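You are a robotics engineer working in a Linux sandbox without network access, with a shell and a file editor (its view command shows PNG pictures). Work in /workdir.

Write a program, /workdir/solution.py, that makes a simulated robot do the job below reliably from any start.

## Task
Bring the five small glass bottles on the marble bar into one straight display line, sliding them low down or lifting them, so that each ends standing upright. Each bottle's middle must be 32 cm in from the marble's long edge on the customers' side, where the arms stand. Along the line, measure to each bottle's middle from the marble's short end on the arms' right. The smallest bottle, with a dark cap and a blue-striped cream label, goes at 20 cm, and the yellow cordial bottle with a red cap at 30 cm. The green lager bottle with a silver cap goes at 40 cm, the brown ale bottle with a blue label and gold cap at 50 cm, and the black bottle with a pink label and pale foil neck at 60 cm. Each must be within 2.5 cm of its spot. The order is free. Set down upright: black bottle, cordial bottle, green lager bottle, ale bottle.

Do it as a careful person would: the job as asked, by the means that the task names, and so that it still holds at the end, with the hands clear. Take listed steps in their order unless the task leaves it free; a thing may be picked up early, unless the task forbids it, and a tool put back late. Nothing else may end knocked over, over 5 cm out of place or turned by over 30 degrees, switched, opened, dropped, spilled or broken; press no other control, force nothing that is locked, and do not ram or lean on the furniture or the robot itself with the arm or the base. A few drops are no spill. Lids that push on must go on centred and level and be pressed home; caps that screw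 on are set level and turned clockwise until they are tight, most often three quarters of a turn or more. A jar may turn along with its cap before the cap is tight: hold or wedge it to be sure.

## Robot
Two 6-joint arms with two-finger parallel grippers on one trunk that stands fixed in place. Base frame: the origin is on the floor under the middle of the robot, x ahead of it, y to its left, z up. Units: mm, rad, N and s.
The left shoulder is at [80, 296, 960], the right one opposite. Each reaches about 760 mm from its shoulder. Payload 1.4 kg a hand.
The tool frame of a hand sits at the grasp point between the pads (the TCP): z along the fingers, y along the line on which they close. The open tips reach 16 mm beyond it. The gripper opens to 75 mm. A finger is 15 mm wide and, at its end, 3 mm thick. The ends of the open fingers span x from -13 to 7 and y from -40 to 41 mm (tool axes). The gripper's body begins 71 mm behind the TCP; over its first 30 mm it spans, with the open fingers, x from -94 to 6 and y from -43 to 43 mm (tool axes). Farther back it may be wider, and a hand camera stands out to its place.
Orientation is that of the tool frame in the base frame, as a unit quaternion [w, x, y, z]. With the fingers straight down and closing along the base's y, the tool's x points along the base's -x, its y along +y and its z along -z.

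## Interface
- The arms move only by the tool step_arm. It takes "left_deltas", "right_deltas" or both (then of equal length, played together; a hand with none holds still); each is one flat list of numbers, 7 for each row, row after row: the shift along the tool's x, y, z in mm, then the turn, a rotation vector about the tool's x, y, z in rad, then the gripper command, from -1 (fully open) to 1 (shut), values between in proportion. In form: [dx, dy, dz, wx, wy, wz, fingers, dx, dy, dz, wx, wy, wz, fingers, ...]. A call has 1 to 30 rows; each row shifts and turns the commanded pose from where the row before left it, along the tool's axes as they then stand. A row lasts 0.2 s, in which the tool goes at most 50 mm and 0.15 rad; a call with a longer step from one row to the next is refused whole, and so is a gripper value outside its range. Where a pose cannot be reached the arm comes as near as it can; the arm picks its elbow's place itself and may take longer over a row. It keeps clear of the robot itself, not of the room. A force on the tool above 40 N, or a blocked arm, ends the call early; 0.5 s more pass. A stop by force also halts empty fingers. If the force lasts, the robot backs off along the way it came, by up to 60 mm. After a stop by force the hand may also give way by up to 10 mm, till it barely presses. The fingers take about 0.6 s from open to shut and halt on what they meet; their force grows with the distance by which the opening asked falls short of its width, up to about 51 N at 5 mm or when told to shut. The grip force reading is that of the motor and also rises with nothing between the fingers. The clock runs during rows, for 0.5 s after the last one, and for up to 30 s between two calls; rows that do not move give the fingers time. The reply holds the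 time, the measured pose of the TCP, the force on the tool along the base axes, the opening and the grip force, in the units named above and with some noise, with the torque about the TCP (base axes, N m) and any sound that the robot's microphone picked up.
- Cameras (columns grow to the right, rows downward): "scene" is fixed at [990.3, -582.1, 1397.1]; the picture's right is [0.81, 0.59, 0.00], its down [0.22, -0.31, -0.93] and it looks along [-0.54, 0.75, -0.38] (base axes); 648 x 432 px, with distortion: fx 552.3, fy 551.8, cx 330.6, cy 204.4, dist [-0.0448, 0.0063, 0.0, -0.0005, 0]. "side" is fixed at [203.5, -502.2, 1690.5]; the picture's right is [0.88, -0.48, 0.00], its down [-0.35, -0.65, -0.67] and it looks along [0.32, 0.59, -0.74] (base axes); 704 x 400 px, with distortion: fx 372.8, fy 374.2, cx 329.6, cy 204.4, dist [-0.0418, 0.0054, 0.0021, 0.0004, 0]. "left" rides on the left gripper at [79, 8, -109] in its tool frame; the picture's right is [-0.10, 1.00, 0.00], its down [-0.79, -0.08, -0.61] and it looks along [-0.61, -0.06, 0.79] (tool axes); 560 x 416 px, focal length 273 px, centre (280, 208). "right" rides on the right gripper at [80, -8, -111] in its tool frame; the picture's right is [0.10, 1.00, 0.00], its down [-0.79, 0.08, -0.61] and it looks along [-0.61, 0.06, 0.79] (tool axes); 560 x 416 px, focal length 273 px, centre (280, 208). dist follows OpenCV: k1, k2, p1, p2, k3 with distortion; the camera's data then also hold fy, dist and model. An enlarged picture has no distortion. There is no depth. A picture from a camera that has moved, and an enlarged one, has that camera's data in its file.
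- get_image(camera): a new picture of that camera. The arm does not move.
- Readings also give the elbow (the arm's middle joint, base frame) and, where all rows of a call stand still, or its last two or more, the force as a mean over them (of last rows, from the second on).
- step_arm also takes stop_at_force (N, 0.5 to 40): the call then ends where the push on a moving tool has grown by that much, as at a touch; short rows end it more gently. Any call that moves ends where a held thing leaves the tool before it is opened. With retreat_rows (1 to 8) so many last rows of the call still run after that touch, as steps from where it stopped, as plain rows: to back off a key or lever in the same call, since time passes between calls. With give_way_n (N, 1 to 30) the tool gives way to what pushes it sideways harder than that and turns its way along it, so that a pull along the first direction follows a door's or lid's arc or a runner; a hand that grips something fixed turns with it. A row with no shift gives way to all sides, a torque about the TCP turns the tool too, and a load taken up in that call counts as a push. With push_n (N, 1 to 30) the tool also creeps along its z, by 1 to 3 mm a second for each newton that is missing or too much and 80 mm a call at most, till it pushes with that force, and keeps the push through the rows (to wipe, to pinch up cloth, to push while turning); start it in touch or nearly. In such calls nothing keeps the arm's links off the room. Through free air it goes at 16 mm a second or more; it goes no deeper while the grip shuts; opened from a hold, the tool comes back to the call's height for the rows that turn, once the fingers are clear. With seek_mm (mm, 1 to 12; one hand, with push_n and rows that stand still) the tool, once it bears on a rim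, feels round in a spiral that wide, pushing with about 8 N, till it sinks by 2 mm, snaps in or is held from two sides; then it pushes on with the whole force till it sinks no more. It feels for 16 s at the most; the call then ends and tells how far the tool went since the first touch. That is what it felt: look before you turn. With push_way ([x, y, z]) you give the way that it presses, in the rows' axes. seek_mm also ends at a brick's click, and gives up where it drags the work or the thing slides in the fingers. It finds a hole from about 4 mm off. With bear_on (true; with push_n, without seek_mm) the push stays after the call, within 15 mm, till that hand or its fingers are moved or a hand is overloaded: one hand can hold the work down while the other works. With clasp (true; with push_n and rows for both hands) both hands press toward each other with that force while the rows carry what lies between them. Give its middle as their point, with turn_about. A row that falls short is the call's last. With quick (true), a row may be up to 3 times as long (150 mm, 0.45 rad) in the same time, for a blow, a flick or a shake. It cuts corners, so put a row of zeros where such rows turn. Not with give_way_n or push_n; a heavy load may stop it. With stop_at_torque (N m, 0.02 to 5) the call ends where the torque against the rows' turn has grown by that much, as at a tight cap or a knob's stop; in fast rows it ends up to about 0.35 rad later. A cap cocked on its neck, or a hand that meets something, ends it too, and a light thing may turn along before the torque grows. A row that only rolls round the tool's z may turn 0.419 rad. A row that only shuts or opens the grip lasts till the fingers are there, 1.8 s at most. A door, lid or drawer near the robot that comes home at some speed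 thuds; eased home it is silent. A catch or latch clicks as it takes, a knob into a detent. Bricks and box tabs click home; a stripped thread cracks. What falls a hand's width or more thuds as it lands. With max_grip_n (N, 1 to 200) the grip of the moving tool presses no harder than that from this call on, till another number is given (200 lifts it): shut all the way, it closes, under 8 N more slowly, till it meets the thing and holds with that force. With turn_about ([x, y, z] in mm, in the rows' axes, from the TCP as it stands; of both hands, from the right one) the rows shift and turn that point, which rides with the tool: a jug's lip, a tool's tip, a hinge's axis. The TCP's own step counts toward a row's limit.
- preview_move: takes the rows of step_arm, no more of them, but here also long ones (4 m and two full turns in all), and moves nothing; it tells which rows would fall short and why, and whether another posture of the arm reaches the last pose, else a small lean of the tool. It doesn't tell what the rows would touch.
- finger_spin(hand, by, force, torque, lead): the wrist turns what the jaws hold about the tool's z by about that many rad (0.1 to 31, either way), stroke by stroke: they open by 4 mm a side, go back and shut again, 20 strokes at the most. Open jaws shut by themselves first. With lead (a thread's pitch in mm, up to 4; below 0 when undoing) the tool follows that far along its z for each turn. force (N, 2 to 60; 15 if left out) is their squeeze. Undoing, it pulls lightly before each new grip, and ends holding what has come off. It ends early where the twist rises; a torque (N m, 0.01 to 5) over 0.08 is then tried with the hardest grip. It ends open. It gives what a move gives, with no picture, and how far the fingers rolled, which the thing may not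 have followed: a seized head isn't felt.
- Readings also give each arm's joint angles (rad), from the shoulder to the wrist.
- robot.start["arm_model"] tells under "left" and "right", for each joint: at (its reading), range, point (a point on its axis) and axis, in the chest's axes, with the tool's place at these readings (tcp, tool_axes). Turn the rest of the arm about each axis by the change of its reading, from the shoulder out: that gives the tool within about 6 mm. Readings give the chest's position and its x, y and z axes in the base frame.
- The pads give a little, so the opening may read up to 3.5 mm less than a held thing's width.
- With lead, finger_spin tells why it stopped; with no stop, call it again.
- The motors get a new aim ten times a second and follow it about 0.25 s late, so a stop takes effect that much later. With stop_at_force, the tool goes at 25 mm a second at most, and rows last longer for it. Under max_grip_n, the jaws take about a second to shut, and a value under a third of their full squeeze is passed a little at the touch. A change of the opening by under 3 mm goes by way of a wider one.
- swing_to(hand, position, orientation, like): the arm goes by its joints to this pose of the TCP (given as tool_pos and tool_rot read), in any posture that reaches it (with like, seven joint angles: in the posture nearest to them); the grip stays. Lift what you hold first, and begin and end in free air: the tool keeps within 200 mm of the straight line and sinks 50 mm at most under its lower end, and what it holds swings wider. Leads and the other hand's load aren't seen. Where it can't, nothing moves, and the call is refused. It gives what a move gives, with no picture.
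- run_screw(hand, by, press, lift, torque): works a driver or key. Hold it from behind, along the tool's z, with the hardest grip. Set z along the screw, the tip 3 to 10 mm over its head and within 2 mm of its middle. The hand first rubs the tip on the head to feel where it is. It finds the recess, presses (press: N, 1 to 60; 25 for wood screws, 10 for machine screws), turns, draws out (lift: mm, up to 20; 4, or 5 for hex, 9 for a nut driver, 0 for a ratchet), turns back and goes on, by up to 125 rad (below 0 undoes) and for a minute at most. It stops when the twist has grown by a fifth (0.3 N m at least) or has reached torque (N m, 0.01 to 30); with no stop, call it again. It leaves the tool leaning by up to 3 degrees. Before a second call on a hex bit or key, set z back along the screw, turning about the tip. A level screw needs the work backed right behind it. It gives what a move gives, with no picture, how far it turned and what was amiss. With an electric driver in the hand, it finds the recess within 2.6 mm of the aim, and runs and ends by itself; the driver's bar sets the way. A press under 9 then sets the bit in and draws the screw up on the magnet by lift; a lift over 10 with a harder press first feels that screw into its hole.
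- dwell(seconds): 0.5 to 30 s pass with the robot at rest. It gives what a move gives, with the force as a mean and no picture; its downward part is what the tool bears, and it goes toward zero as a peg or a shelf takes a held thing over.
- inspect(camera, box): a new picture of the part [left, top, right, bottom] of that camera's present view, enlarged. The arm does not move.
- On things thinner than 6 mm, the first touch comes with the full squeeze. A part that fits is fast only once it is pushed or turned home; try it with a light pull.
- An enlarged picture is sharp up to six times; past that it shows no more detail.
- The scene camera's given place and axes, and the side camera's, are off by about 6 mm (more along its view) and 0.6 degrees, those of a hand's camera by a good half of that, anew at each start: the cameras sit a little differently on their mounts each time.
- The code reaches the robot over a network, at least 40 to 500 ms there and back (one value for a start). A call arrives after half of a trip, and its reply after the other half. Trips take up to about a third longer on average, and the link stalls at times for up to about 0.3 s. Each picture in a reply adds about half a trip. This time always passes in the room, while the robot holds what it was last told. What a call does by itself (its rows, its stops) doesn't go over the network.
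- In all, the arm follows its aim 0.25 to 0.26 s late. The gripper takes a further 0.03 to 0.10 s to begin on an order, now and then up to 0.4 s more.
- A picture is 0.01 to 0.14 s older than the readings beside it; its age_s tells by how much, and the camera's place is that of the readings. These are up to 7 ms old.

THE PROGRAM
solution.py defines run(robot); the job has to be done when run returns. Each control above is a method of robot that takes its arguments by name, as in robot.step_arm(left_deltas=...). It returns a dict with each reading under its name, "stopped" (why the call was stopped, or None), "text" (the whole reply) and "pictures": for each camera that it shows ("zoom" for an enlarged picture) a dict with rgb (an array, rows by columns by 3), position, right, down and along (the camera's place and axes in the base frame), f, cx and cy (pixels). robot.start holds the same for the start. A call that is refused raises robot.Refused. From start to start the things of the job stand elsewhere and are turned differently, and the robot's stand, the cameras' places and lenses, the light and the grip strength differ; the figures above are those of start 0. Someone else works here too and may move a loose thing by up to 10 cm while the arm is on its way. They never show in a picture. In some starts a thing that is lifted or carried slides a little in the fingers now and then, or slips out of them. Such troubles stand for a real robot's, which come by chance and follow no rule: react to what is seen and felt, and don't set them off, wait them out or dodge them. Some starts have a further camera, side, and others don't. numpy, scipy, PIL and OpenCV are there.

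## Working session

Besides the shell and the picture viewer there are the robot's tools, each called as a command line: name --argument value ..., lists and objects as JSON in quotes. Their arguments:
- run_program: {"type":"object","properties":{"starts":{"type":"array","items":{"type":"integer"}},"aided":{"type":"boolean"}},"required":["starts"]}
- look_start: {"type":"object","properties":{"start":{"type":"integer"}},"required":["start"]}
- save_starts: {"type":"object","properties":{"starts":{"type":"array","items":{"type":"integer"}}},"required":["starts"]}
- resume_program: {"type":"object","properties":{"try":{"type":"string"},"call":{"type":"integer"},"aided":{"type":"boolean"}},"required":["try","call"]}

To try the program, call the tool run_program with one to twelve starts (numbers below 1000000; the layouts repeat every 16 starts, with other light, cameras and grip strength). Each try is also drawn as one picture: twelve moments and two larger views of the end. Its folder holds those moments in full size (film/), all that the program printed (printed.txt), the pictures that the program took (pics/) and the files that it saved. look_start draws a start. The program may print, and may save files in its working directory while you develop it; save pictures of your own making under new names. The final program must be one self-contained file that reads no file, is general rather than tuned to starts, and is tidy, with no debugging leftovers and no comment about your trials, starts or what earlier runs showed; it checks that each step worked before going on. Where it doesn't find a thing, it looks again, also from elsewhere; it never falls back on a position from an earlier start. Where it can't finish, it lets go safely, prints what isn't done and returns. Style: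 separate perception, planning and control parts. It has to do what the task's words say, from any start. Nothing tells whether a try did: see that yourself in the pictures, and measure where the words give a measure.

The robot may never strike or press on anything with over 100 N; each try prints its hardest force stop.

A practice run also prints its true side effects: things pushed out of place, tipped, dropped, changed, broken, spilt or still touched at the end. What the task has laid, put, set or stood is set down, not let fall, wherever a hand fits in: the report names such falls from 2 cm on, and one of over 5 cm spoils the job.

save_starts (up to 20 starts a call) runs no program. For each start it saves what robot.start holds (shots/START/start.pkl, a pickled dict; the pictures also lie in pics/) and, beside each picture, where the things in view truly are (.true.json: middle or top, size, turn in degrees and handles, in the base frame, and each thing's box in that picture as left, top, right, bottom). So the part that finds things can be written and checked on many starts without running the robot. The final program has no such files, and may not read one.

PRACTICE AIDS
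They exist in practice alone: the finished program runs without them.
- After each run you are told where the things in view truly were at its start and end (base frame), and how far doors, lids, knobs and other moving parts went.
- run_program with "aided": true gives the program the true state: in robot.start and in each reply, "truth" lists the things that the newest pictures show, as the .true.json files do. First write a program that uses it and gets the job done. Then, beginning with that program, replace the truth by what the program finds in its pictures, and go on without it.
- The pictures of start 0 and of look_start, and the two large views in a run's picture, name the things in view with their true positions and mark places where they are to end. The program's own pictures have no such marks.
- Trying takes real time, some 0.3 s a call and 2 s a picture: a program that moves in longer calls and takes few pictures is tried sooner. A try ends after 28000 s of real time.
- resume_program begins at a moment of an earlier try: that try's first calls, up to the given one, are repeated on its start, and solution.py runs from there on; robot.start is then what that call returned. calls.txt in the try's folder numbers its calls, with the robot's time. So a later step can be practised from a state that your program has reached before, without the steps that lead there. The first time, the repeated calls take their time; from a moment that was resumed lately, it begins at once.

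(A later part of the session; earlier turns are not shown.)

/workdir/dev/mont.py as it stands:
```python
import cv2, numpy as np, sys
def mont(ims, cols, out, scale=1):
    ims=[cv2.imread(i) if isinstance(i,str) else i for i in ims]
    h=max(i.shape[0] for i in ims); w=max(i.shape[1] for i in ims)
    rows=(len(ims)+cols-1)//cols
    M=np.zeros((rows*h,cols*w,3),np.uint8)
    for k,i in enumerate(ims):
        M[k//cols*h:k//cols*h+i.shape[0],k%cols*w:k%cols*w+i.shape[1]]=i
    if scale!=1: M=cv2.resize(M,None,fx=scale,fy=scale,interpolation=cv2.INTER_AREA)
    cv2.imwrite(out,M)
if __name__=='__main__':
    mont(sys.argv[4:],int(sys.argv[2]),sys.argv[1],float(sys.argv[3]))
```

View /workdir/dev/m1.png

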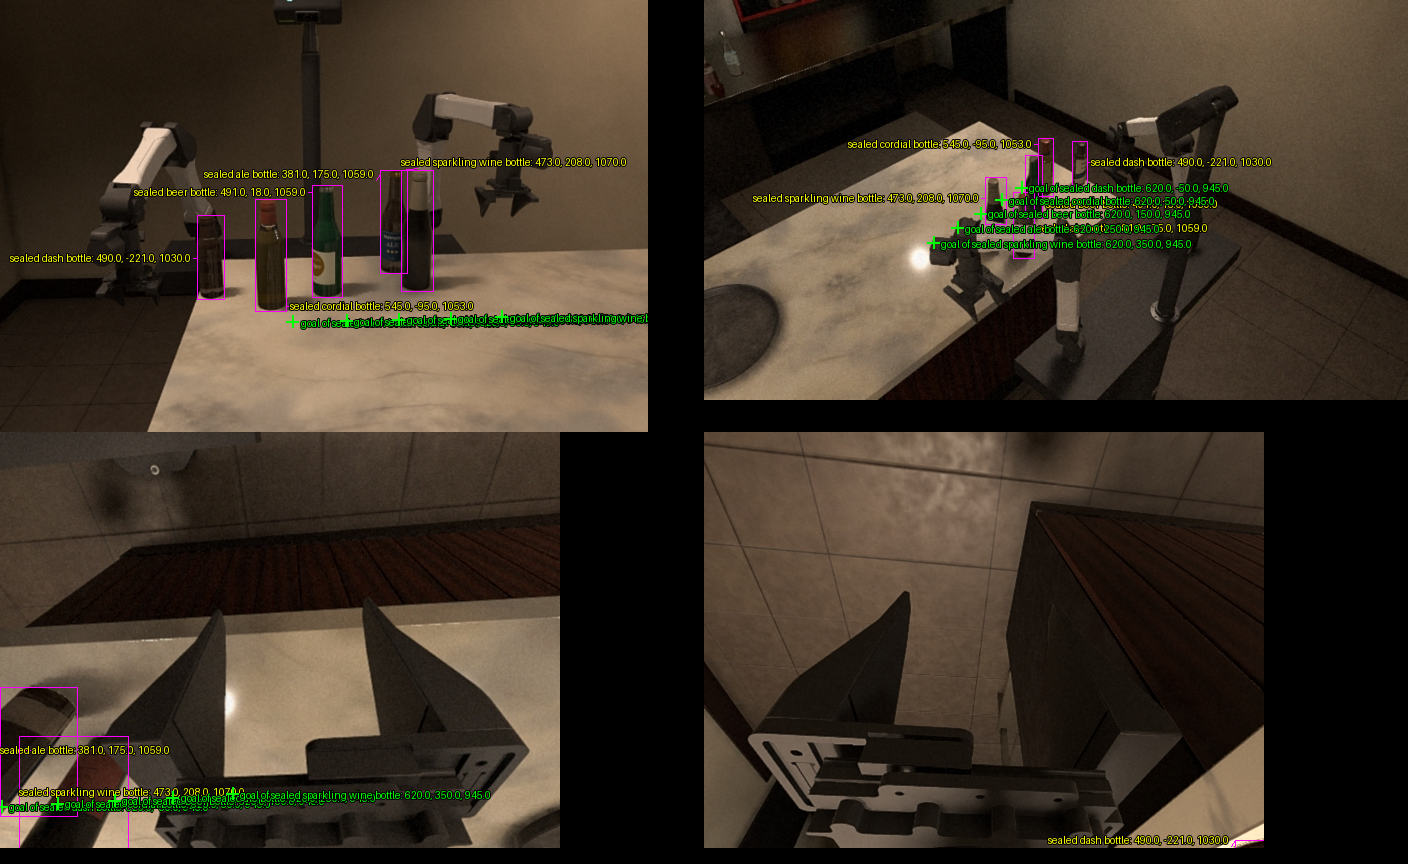

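```bash
cd /workdir; cat > dev/kin0.py <<'E'
import numpy as np, cv2, pickle, time
from scipy.spatial.transform import Rotation as Rot
SIGN={'left':-1,'right':1}
def rx(a): return Rot.from_rotvec([a,0,0]).as_matrix()
def ry(a): return Rot.from_rotvec([0,a,0]).as_matrix()
def rz(a): return Rot.from_rotvec([0,0,a]).as_matrix()
def canon(hand,q):
    s=SIGN[hand]; return np.array([s*q[0],q[1],q[3],q[4],s*(q[5]-np.pi/2),s*q[6]])
def fk(hand,a):
    R=rz(a[0]); p=np.array([60,-300.*SIGN[hand],960])+R@[20,0,0]
    R=R@ry(a[1]); p=p+R@[0,0,264]
    R=R@ry(a[2]); p=p+R@[-60,0,245]
    R=R@ry(a[3]); p=p+R@[0,0,74]
    R=R@rx(a[4])@rz(a[5]); p=p+R@[44,0,166.3]
    return p,R
def ik(hand,p,R):
    w=p-R@[44,0,166.3]-np.array([60,-300.*SIGN[hand],960])
    a1=np.arctan2(w[1],w[0]); M=rz(-a1)@R
    phi=np.arctan2(M[0,2],M[2,2])%(2*np.pi); b5=-np.arcsin(M[1,2]); b6=np.arctan2(M[1,0],M[1,1])
    r=np.hypot(w[0],w[1])-20-74*np.sin(phi); z=w[2]-74*np.cos(phi)
    L2=np.hypot(60,245); d=np.hypot(r,z)
    e=np.arccos((d*d-264**2-L2**2)/(2*264*L2))
    q2=np.arctan2(r,z)-np.arctan2(L2*np.sin(e),264+L2*np.cos(e)); q3=e+np.arctan2(60,245)
    return np.array([a1,q2,q3,phi-q2-q3,b5,b6])
def pose(r,hand):
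    w,x,y,z=r[hand+'_tool_rot']; return np.array(r[hand+'_tool_pos'],float),Rot.from_quat([x,y,z,w]).as_matrix()
def orient(yaw,pitch,roll=0): return rz(np.radians(yaw))@ry(np.radians(90+pitch))@rz(np.radians(roll))
class Ex:
    def __init__(s,robot):
        s.r=robot; s.last=robot.start; s.cmd={h:pose(s.last,h) for h in SIGN}; s.g={h:-1 for h in SIGN}; s.log=[]
    def rec(s,tag,r):
        s.log.append((tag,{h:s.cmd[h] for h in SIGN},r)); return r
    def rows(s,h,poses,**kw):
        rows=[]
        for p,R in poses:
            p0,R0=s.cmd[h]; rows.append(list(R0.T@(p-p0))+list(Rot.from_matrix(R0.T@R).as_rotvec())+[s.g[h]]); s.cmd[h]=(p,R)
        for i in range(0,len(rows),30):
            s.last=s.rec('move',s.r.step_arm(**{h+'_deltas':[float(v) for r in rows[i:i+30] for v in r]},**kw))
        p,R=pose(s.last,h)
        print(h,'t',s.last['t'],'cmd',s.cmd[h][0].round(1),'err',(p-s.cmd[h][0]).round(1),np.degrees(Rot.from_matrix(R@s.cmd[h][1].T).as_rotvec()).round(1),'dq',np.degrees(canon(h,s.last[h+'_joint angles'])-ik(h,*s.cmd[h])).round(1),'F',s.last[h+'_wrist_force'],'w',s.last[h+'_width'],s.last[h+'_finger_force'],s.last['stopped'],list(s.last['pictures']))
    def joint(s,h,a,step=.08):
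        a0=ik(h,*s.cmd[h]); a=np.array(a); n=int(np.ceil(np.abs(a-a0).sum()/step/1.6))+1
        s.rows(h,[fk(h,a0+(a-a0)*k/n) for k in range(1,n+1)])
    def line(s,h,p,R=None,step=20,**kw):
        p0,R0=s.cmd[h]; R=R0 if R is None else R; p=np.array(p,float); w=Rot.from_matrix(R0.T@R).as_rotvec()
        n=int(max(np.linalg.norm(p-p0)/step,np.linalg.norm(w)/.1))+1
        s.rows(h,[(p0+(p-p0)*k/n,R0@Rot.from_rotvec(w*k/n).as_matrix()) for k in range(1,n+1)],**kw)
    def img(s,c): return s.rec('img',s.r.get_image(camera=c))
    def zoom(s,c,box): return s.rec('zoom '+c,s.r.inspect(camera=c,box=[int(b) for b in box]))
    def zoomat(s,c,p,size):
        P=s.r.start['pictures'][c]; d=np.array(p)-P['position']; z=d@P['along']; u=P['cx']+P['f']*(d@P['right'])/z; v=P['cy']+P['f']*(d@P['down'])/z; k=size*P['f']/z/2
        H,W=P['rgb'].shape[:2]
        try: return s.zoom(c,[max(0,u-k),max(0,v-k),min(W,u+k),min(H,v+k)])
        except Exception as e: print('zoom',e)
    def save(s): pickle.dump(s.log,open('log.pkl','wb'))
E
cat > dev/ex1.py <<'E'
def run(robot):
    e=Ex(robot)
    try:
        for h in SIGN:
            p,R=e.cmd[h]
            e.line(h,p+[-40,0,30]); print(e.last['text'])
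            e.line(h,p+[-40,0,140])
            s=SIGN[h]
            e.joint(h,[s*.3,-.3,1.2,1.5,0,0]); r=e.img(h); print(r['text'],list(r))
            e.rows(h,[e.cmd[h]]*2)
            e.rows(h,[e.cmd[h]]*2)
            e.joint(h,[s*.0,-.3,1.5,1.5,0,0]); e.img(h)
            e.joint(h,[s*.0,0,1.0,1.5,0,s*1.6]); e.img(h)
            e.joint(h,[s*.0,0,1.0,1.5,0,-s*1.6]); e.img(h)
            e.joint(h,[s*.6,0,1.0,1.5,0,-s*2.0]); e.img(h)
            e.joint(h,[s*.3,-.3,1.2,1.5,0,0]); e.img(h)
            e.joint(h,ik(h,np.array([370,-s*300,1150]),orient(0,30))); e.img(h)
            e.line(h,[380,-s*300,1070],orient(0,15)); e.img(h)
            e.zoomat('scene',e.cmd[h][0]+[-60,0,20],300)
            e.zoomat('side',e.cmd[h][0]+[-100,0,20],400)
        e.img('scene'); e.img('side')
        for t in robot.start['truth']:
            print(t)
            if 'centre' in t: r=e.zoomat('scene',t['centre'],290)
        print(r['text'],{k:(v if k!='rgb' else v.shape) for k,v in r['pictures']['zoom'].items()})
        print(robot.preview_move(left_deltas=[0,0,500,0,0,0,-1]))
    finally: e.save()
E
cat dev/kin0.py dev/ex1.py > solution.py; cd dev; python3 -c "
from kin0 import *
for s in (0,9,8):
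  st=pickle.load(open(f'../shots/{s}/start.pkl','rb'))
  for h in SIGN:
    m=st['arm_model'][h]; a=canon(h,m['at']); p,R=fk(h,a); print(p-[0,0,960]-m['tcp'],np.abs(R.T-m['tool_axes']).max(),np.abs(ik(h,p,R)-a).max())
print(ik('left',np.array([370,300,1150]),orient(0,30)),ik('left',np.array([380,300,1070]),orient(0,15)))
for a in ([.3,-.3,1.2,1.5,0,0],[0,-.3,1.5,1.5,0,0],[0,0,1,1.5,0,1.6],[.6,0,1,1.5,0,-2]): p,R=fk('right',a); print(p,p+R@[80,-8,-111])
"
```

```text
[-2.16088950e-05  2.84675210e-02 -2.13563381e-02] 5.317894378554979e-05 4.440892098500626e-16
[-0.02940777 -0.01280867  0.01846205] 5.540291431404567e-05 6.661338147750939e-16
[-0.01232301 -0.00296713 -0.01181884] 0.0001409804219150093 4.440892098500626e-16
[ 0.04342809  0.04637638 -0.02183319] 0.00011232797778464552 2.220446049250313e-16
[0.02035413 0.02963083 0.06436326] 7.682424977700341e-05 8.881784197001252e-16
[-0.02594173  0.00098331 -0.04179157] 5.307041486945271e-05 6.661338147750939e-16
[ 0.         -0.47716185  1.82031846  0.7512385  -0.          0.        ] [ 0.         -0.71220603  2.46419719  0.08060456 -0.          0.        ]
[ 276.35470982 -233.07364548 1204.58680014] [ 150.73443841 -280.30656192 1232.40044813]
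[ 271.51098721 -300.         1120.85557768] [ 151.74604914 -308.         1187.01719502]
[ 398.58440163 -256.01876147 1215.11641764] [ 327.61901842 -175.81927704 1300.65563137]
[ 373.29418627 -134.14005771 1225.30581395] [ 384.48407114 -210.58936397 1338.51045188]
```

run_program --starts '[2]' --aided true

```text
start 2: the program ran to its end; ended at 97 s after 52 calls; force stops 0; side effects: none; picture: runs/003_start2/film.png
truly, at the start (base frame, mm): sealed dash bottle middle [567.0, -202.0, 1030.0], turned 106.0 degrees; marble bar serving end top [750.0, 550.0, 945.0], turned -90.0 degrees; sealed cordial bottle middle [602.0, -121.0, 1053.0], turned -162.0 degrees; sealed beer bottle middle [635.0, 19.0, 1059.0], turned 103.0 degrees; sealed ale bottle middle [445.0, 102.0, 1059.0], turned 68.0 degrees; sealed sparkling wine bottle middle [527.0, 236.0, 1070.0], turned 59.0 degrees
truly, at the end (base frame, mm): sealed dash bottle middle [567.0, -202.0, 1030.0], turned 106.0 degrees; marble bar serving end top [750.0, 550.0, 945.0], turned -90.0 degrees; sealed cordial bottle middle [602.0, -121.0, 1053.0], turned -162.0 degrees; sealed beer bottle middle [635.0, 19.0, 1059.0], turned 103.0 degrees; sealed ale bottle middle [445.0, 102.0, 1059.0], turned 68.0 degrees; sealed sparkling wine bottle middle [527.0, 236.0, 1070.0], turned 59.0 degrees
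 err [-0.9 -0.7  0.7] [-0.3  0.3 -0. ] dq [-0.1 -0.1 -0.4  0.8  0.  -0.3] F [1.9, 2.1, 1.8] w 75.0 0.0 None []
{'name': 'sealed dash bottle', 'centre': [567.0, -202.0, 1030.0], 'size': [48.0, 48.0, 170.0], 'yaw': 106.0, 'tilt': 0, 'foot_top_z': [945.0, 1115.0]}
{'name': 'marble bar serving end', 'top': [750.0, 550.0, 945.0], 'size': [1500.0, 600.0], 'yaw': -90.0}
{'name': 'sealed cordial bottle', 'centre': [602.0, -121.0, 1053.0], 'size': [56.0, 56.0, 215.0], 'yaw': -162.0, 'tilt': 0, 'foot_top_z': [945.0, 1160.0]}
{'name': 'sealed beer bottle', 'centre': [635.0, 19.0, 1059.0], 'size': [60.0, 60.0, 228.0], 'yaw': 103.0, 'tilt': 0, 'foot_top_z': [945.0, 1173.0]}
{'name': 'sealed ale bottle', 'centre': [445.0, 102.0, 1059.0], 'size': [60.0, 60.0, 228.0], 'yaw': 68.0, 'tilt': 0, 'foot_top_z': [945.0, 1173.0]}
{'name': 'sealed sparkling wine bottle', 'centre': [527.0, 236.0, 1070.0], 'size': [62.0, 62.0, 250.0], 'yaw': 59.0, 'tilt': 0, 'foot_top_z': [945.0, 1195.0]}
2.02 times; it has an f, cx and cy of its own {'position': array([1280.3,   59.8, 1337.3]), 'right': array([-0.0262,  0.9997,  0.    ]), 'down': array([ 0.2514,  0.0066, -0.9679]), 'along': array([-0.9675, -0.0254, -0.2515]), 'f': 1173.1, 'cx': 31.7, 'cy': 113.1, 'age_s': 0.106, 'rgb': (436, 648, 3)}
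{'stopped': None, 'text': 'left hand would fall short: row 1 (row 1: the arm is stretched; short by 58.0 mm and 0.0 rad; no clear posture reaches the last pose from here)', 'left hand would fall short': 'row 1 (row 1: the arm is stretched; short by 58.0 mm and 0.0 rad; no clear posture reaches the last pose from here)', 'truth': [{'name': 'sealed dash bottle', 'centre': [567.0, -202.0, 1030.0], 'size': [48.0, 48.0, 170.0], 'yaw': 106.0, 'tilt': 0, 'foot_top_z': [945.0, 1115.0]}, {'name': 'marble bar serving end', 'top': [750.0, 550.0, 945.0], 'size': [1500.0, 600.0], 'yaw': -90.0}, {'name': 'sealed cordial bottle', 'centre': [602.0, -121.0, 1053.0], 'size': [56.0, 56.0, 215.0], 'yaw': -162.0, 'tilt': 0, 'foot_top_z': [945.0, 1160.0]}, {'name': 'sealed beer bottle', 'centre': [635.0, 19.0, 1059.0], 'size': [60.0, 60.0, 228.0], 'yaw': 103.0, 'tilt': 0, 'foot_top_z': [945.0, 1173.0]}, {'name': 'sealed ale bottle', 'centre': [445.0, 102.0, 1059.0], 'size': [60.0, 60.0, 228.0], 'yaw': 68.0, 'tilt': 0, 'foot_top_z': [945.0, 1173.0]}, {'name': 'sealed sparkling wine bottle', 'centre': [527.0, 236.0, 1070.0], 'size': [62.0, 62.0, 250.0], 'yaw': 59.0, 'tilt': 0, 'foot_top_z': [945.0, 1195.0]}], 'pictures': {}}
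```

```bash
cd /workdir; ls runs/003_start2 runs/003_start2/pics | tr '\n' ' '; grep -E '^(left|right) t' runs/003_start2/printed.txt | cut -c1-190; sed -n 2,16p runs/003_start2/printed.txt; python3 dev/mont.py dev/m1.png 4 0.85 runs/003_start2/pics/0*_left.png; python3 dev/mont.py dev/m2.png 3 1 runs/003_start2/pics/0*zoom*.png
```

```text
runs/003_start2: calls.txt film film.png log.pkl pics printed.txt solution.py  runs/003_start2/pics: 000_left.json 000_left.png 000_right.json 000_right.png 000_scene.json 000_scene.png 000_side.json 000_side.png 005_left.json 005_left.png 010_left.json 010_left.png 013_left.json 013_left.png 016_left.json 016_left.png 018_left.json 018_left.png 021_left.json 021_left.png 023_left.json 023_left.png 026_left.json 026_left.png 027_zoom.json 027_zoom.png 028_zoom.json 028_zoom.png 034_right.json 034_right.png 039_right.json 039_right.png 042_right.json 042_right.png 045_right.json 045_right.png 047_right.json 047_right.png 050_right.json 050_right.png 052_right.json 052_right.png 055_right.json 055_right.png 056_zoom.json 056_zoom.png 057_zoom.json 057_zoom.png 058_scene.json 058_scene.png 059_side.json 059_side.png 060_zoom.json 060_zoom.png 061_zoom.json 061_zoom.png 062_zoom.json 062_zoom.png 063_zoom.json 063_zoom.png 064_zoom.json 064_zoom.png left t 1.4 cmd [256.7 247.3 917.5] err [ 3.1  0.6 -1.1] [ 0.  -0.2 -0. ] dq [ 0.2  0.5 -0.2 -0.5 -0.1  0.3] F [5.2, 1.3, 0.4] w 75.0 0.1 None []
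left t 3.6 cmd [ 256.7  247.3 1027.5] err [-0.5  0.3 -1.2] [0.  0.1 0.1] dq [ 0.1 -0.   0.4 -0.2 -0.1 -0.1] F [-3.6, 1.0, -3.4] w 75.0 0.0 None []
left t 6.6 cmd [ 276.4  233.1 1204.6] err [ 1.8 -0.7 -3. ] [-0.2  0.8  0.2] dq [ 0.4  0.4  0.3 -0.1  0.5 -0.2] F [2.5, -0.7, 3.7] w 75.0 0.1 None []
left t 8.8 cmd [ 276.4  233.1 1204.6] err [ 1.4 -0.8 -2.6] [-0.1  0.7  0.1] dq [ 0.2  0.3  0.3 -0.1  0.4 -0.1] F [0.7, 0.4, 0.9] w 75.0 0.0 None []
left t 10.2 cmd [ 276.4  233.1 1204.6] err [ 1.4 -0.8 -2.6] [-0.1  0.7  0.1] dq [ 0.2  0.3  0.3 -0.1  0.4 -0.1] F [1.9, 0.4, 0.2] w 75.0 0.0 None []
left t 12.4 cmd [ 271.5  300.  1120.9] err [2.6 0.2 1.4] [ 0.2 -0.2  0.1] dq [-0.2  0.4 -0.5 -0.1 -0.3 -0.1] F [2.3, -1.6, 4.4] w 75.0 0.0 None []
left t 18.2 cmd [ 398.6  256.  1215.1] err [-0.8 -1.3 -1.6] [ 0.2  0.2 -0.3] dq [-0.4 -0.   0.1  0.2 -0.2  0.2] F [1.3, 0.8, 3.8] w 75.0 0.0 None []
left t 25.3 cmd [ 398.6  344.  1215.1] err [ 0.4 -0.6 -1.7] [-0.2  0.3  0.3] dq [-0.3  0.2  0.   0.1 -0.3 -0.6] F [-2.1, -0.8, -3.6] w 75.0 0.1 None []
left t 28.8 cmd [ 373.3  134.1 1225.3] err [ 0.1 -0.6  1.1] [-0.3  0.2  0.2] dq [-0.   0.4 -0.9  0.5  0.2 -0.5] F [-2.6, 2.9, -6.9] w 75.0 0.2 None []
left t 35.2 cmd [ 276.4  233.1 1204.6] err [ 0.9 -1.2  0.3] [ 0.4 -0.2 -0.7] dq [-0.3  0.3 -0.2 -0.1 -0.   0.5] F [-1.6, -2.4, -4.8] w 75.0 0.1 None []
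left t 40.1 cmd [ 370.  300. 1150.] err [ 0.4 -1.5 -0.5] [ 0.1  0.6 -0.2] dq [-0.4  0.5 -0.6  0.7 -0.3 -0. ] F [1.8, -1.2, 2.4] w 75.0 0.1 None []
left t 42.9 cmd [ 380.  300. 1070.] err [ 1.1 -1.3  1.3] [-0.2  0.4 -0.1] dq [-0.2  0.5 -0.9  0.7 -0.  -0.2] F [1.6, -2.4, 2.3] w 75.0 0.1 None []
right t 46.8 cmd [ 258.2 -244.2  914.3] err [ 3.7 -0.1 -1.7] [ 0.1 -0.2 -0.1] dq [-0.3  0.7 -0.3 -0.6 -0.  -0.3] F [4.2, 1.3, 0.6] w 75.0 0.1 None []
right t 49.0 cmd [ 258.2 -244.2 1024.3] err [-1.9 -0.2 -2.6] [0.1 0.1 0. ] dq [ 0.1 -0.4  1.  -0.5 -0.   0.1] F [-2.0, -2.0, -3.2] w 75.0 0.0 None []
right t 52.0 cmd [ 276.4 -233.1 1204.6] err [ 0.  -0.4 -3.3] [ 0.1  0.2 -0.5] dq [-0.2 -0.4  1.3 -0.5  0.   0.3] F [-1.2, 1.5, -3.9] w 75.0 0.2 None []
right t 54.2 cmd [ 276.4 -233.1 1204.6] err [-0.1 -0.2 -3.2] [ 0.1  0.2 -0.4] dq [-0.1 -0.4  1.3 -0.5  0.1  0.4] F [0.7, 1.2, -2.2] w 75.0 0.1 None []
right t 55.6 cmd [ 276.4 -233.1 1204.6] err [-0.1 -0.2 -3.2] [ 0.1  0.2 -0.4] dq [-0.1 -0.4  1.3 -0.5  0.1  0.4] F [0.2, -0.8, -2.6] w 75.0 0.1 None []
right t 57.8 cmd [ 271.5 -300.  1120.9] err [0.3 0.8 3. ] [ 0.1 -0.7  0.1] dq [ 0.2 -0.2 -0.5 -0.1  0.   0.1] F [0.7, 2.4, 1.9] w 75.0 0.1 None []
right t 63.6 cmd [ 398.6 -256.  1215.1] err [-3.  -0.5 -1.2] [-0.2  0.2  0.3] dq [-0.1 -0.5  0.6  0.2  0.  -0.5] F [-0.3, -0.2, -0.1] w 75.0 0.0 None []
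right t 70.7 cmd [ 398.6 -344.  1215.1] err [-1.  -0.8 -0.9] [ 0.2  0.2 -0.3] dq [-0.2 -0.2  0.3 -0.1  0.   0.3] F [-2.6, 1.2, -6.5] w 75.0 0.0 None []
right t 74.3 cmd [ 373.3 -134.1 1225.3] err [ 1.8 -3.1  0.1] [ 0.2  0.  -0.2] dq [-0.8 -0.1  0.1 -0.1 -0.5 -0.4] F [1.6, 0.0, 2.0] w 75.0 0.1 None []
right t 80.6 cmd [ 276.4 -233.1 1204.6] err [0.8 1.4 0.1] [-0.2 -0.3  0.5] dq [ 0.3  0.   0.2 -0.3  0.1 -0.3] F [1.2, 1.8, 0.5] w 75.0 0.0 None []
right t 85.6 cmd [ 370. -300. 1150.] err [-1.  -0.3 -1. ] [-0.2  0.7  0. ] dq [-0.1  0.2 -0.4  0.7 -0.1 -0.2] F [0.8, 1.0, 2.4] w 75.0 0.1 None []
right t 88.4 cmd [ 380. -300. 1070.] err [-0.9 -0.7  0.7] [-0.3  0.3 -0. ] dq [-0.1 -0.1 -0.4  0.8  0.  -0.3] F [1.9, 2.1, 1.8] w 75.0 0.0 None []
t: 1.4
left_tool_pos: [259.8, 247.9, 916.4]
left_tool_rot: [-0.002, -0.001, 1.0, 0.004]
left_wrist_force: [5.2, 1.3, 0.4]
left_moment: [-0.02, -0.02, -0.03]
left_width: 75.0
left_finger_force: 0.1
left_joint angles: [0.215, -0.047, 0.0, 2.128, 1.066, 1.578, 0.216]
left_elbow: [67.7, 297.8, 1224.0]
right_tool_pos: [298.3, -244.3, 884.3]
right_tool_rot: [-0.001, 0.001, 1.0, 0.004]
right_wrist_force: [-0.8, -0.3, 0.2]
right_moment: [-0.02, 0.04, 0.01]
right_width: 75.0
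right_finger_force: 0.1
```

View /workdir/dev/m1.png

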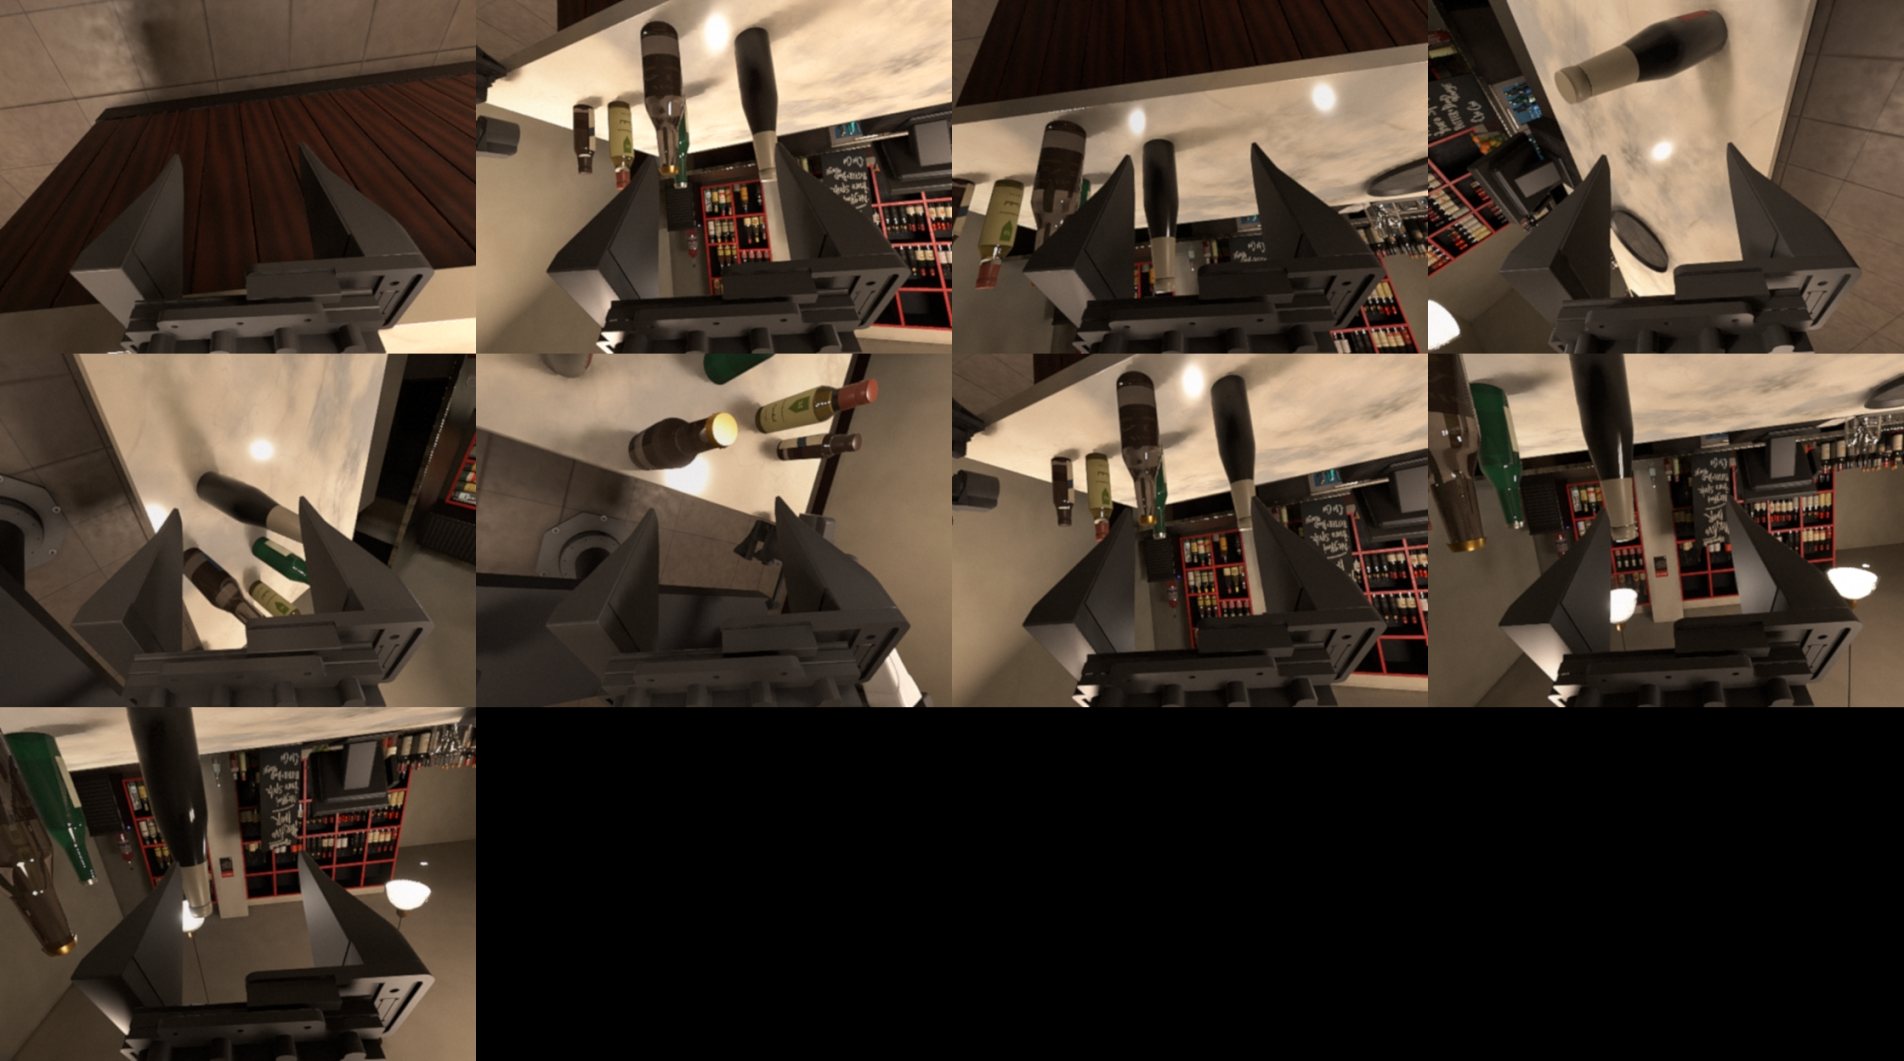

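View /workdir/dev/m2.png

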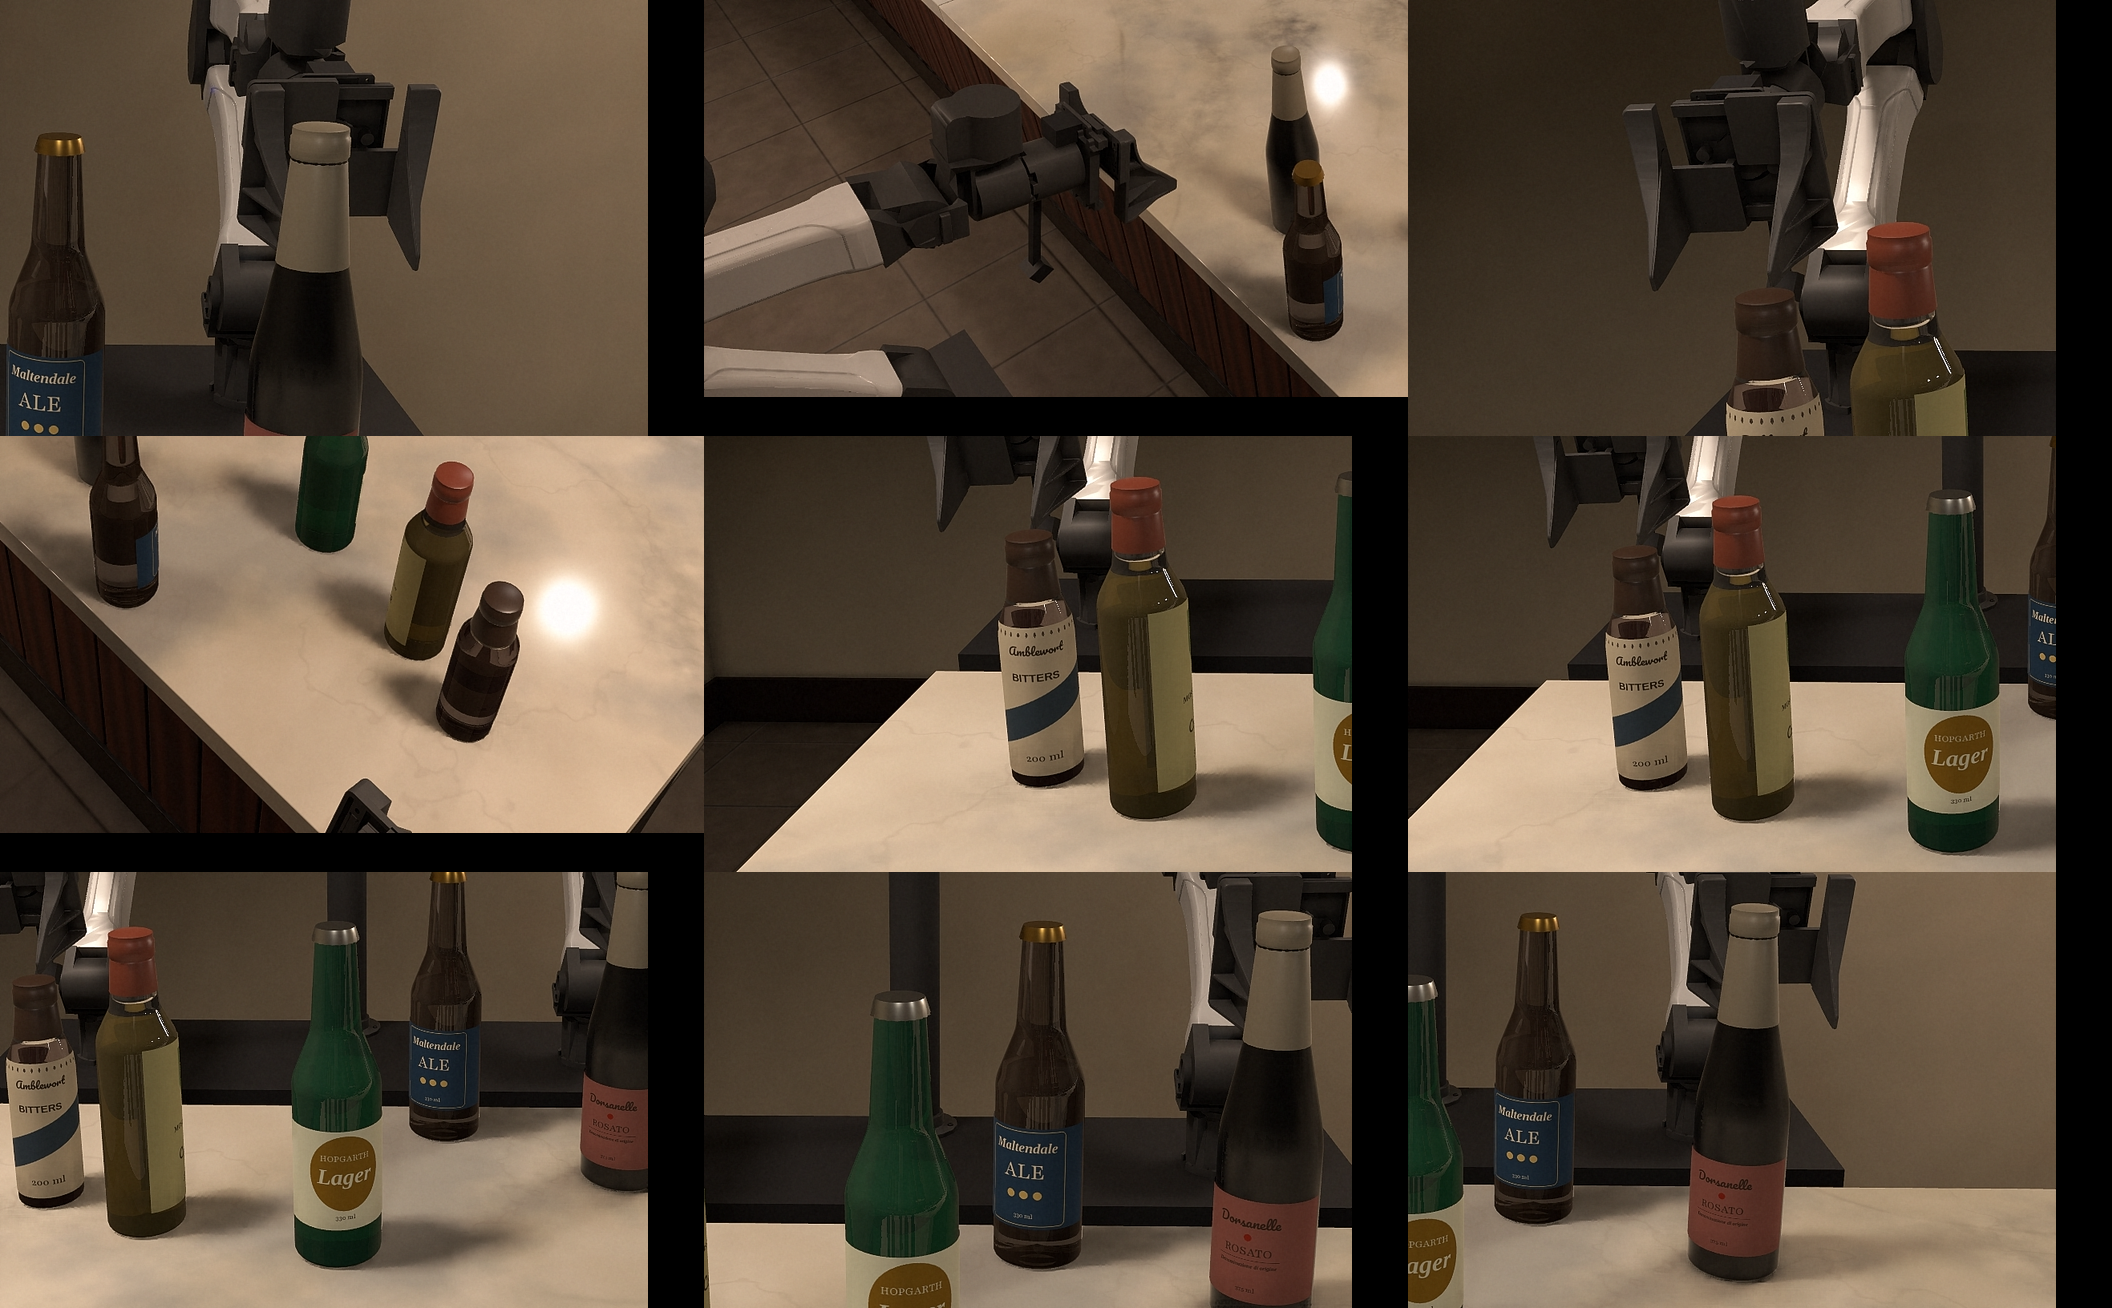

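```bash
cd /workdir; cat > dev/rect.py <<'E'
import sys; sys.path.insert(0,'dev')
from kin0 import *
def proj(P,X):
    d=X-P['position']; z=d@P['along']; return np.stack([P['cx']+P['f']*(d@P['right'])/z,P['cy']+P.get('fy',P['f'])*(d@P['down'])/z],-1)
def rect(P,o,ax,ay,xr,yr,s=4,gamma=.6):
    xs=np.arange(xr[0],xr[1],1/s); ys=np.arange(yr[1],yr[0],-1/s)
    X=o+xs[None,:,None]*ax+ys[:,None,None]*ay; uv=proj(P,X).astype(np.float32)
    im=cv2.remap(P['rgb'][...,::-1],uv[...,0],uv[...,1],cv2.INTER_CUBIC); im=(255*(im/255)**gamma).astype(np.uint8); g=im.copy()
    for x in range(xr[0],xr[1],10):
        cv2.line(g,(int((x-xr[0])*s),0),(int((x-xr[0])*s),9999),(0,255,255) if x%50==0 else (255,255,255))
        if x%20==0: cv2.putText(im,str(x),(int((x-xr[0])*s),10),0,.35,(0,255,0))
    for y in range(yr[0],yr[1],10):
        cv2.line(g,(0,int((yr[1]-y)*s)),(9999,int((yr[1]-y)*s)),(0,255,255) if y%50==0 else (255,255,255))
        if y%20==0: cv2.putText(im,str(y),(0,int((yr[1]-y)*s)),0,.35,(0,255,0))
    return cv2.addWeighted(im,.8,g,.2,0)
if __name__=='__main__':
    log=pickle.load(open('runs/003_start2/log.pkl','rb'))
    Z=[r for t,c,r in log if t.startswith('zoom')][-5:]
    ims=[]
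    for r,c in zip(Z,[(567,-202),(602,-121),(635,19),(445,102),(527,236)]):
        P=r['pictures']['zoom']; o=np.array([*c,945.]); d=o-P['position']; d[2]=0; d/=np.linalg.norm(d)
        ims.append(rect(P,o,np.cross(d,[0,0,1]),np.array([0,0,1]),(-50,50),(-30,270)))
    cv2.imwrite('dev/m1.png',np.hstack(ims))
E
python3 dev/rect.py
cat > dev/ex2.py <<'E'
def run(robot):
    e=Ex(robot)
    try:
        for h in SIGN:
            p,R=e.cmd[h]; s=SIGN[h]
            e.line(h,p+[-40,0,30]); e.line(h,p+[-40,0,140])
            e.joint(h,[0,-.3,1.2,1.5,0,0])
        for h in SIGN:
            s=SIGN[h]
            P=np.array([330,-s*20,1310.])
            e.joint(h,ik(h,P,orient(s*90+4,0)))
            e.zoomat('scene',P+[0,-s*120,20],260)
            e.zoomat('scene',P+[-100,-s*200,-120],600)
            e.line(h,P,orient(s*90+4,0,90*s)); e.zoomat('scene',P+[0,-s*110,0],220)
            e.img(h)
            e.g[h]=1; e.rows(h,[e.cmd[h]]*5); e.zoomat('scene',P+[0,-s*110,0],220); e.img(h)
            e.g[h]=-1
            e.joint(h,[0,-.3,1.2,1.5,0,0])
    finally: e.save()
E
cat dev/kin0.py dev/ex2.py > solution.py; cd dev; python3 -c "
from kin0 import *
for h in SIGN:
  s=SIGN[h]; P=np.array([330,-s*20,1310.]); print(ik(h,P,orient(s*90+4,0)),ik(h,P,orient(s*90+4,0,90*s)))"
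```

```text
[-4.15833224e-01 -1.01911987e-01  1.36507666e+00  3.07631652e-01
  1.08514993e+00 -4.20691328e-16] [-0.35201417 -0.03421392  1.49660748  0.10840277  1.14896899 -1.57079633]
[ 3.84982837e-01 -2.37699586e-02  1.29293861e+00  3.01627680e-01
 -1.25562666e+00  6.81040841e-16] [ 0.34554685  0.05673401  1.40451932  0.10954299 -1.29506265  1.57079633]
```

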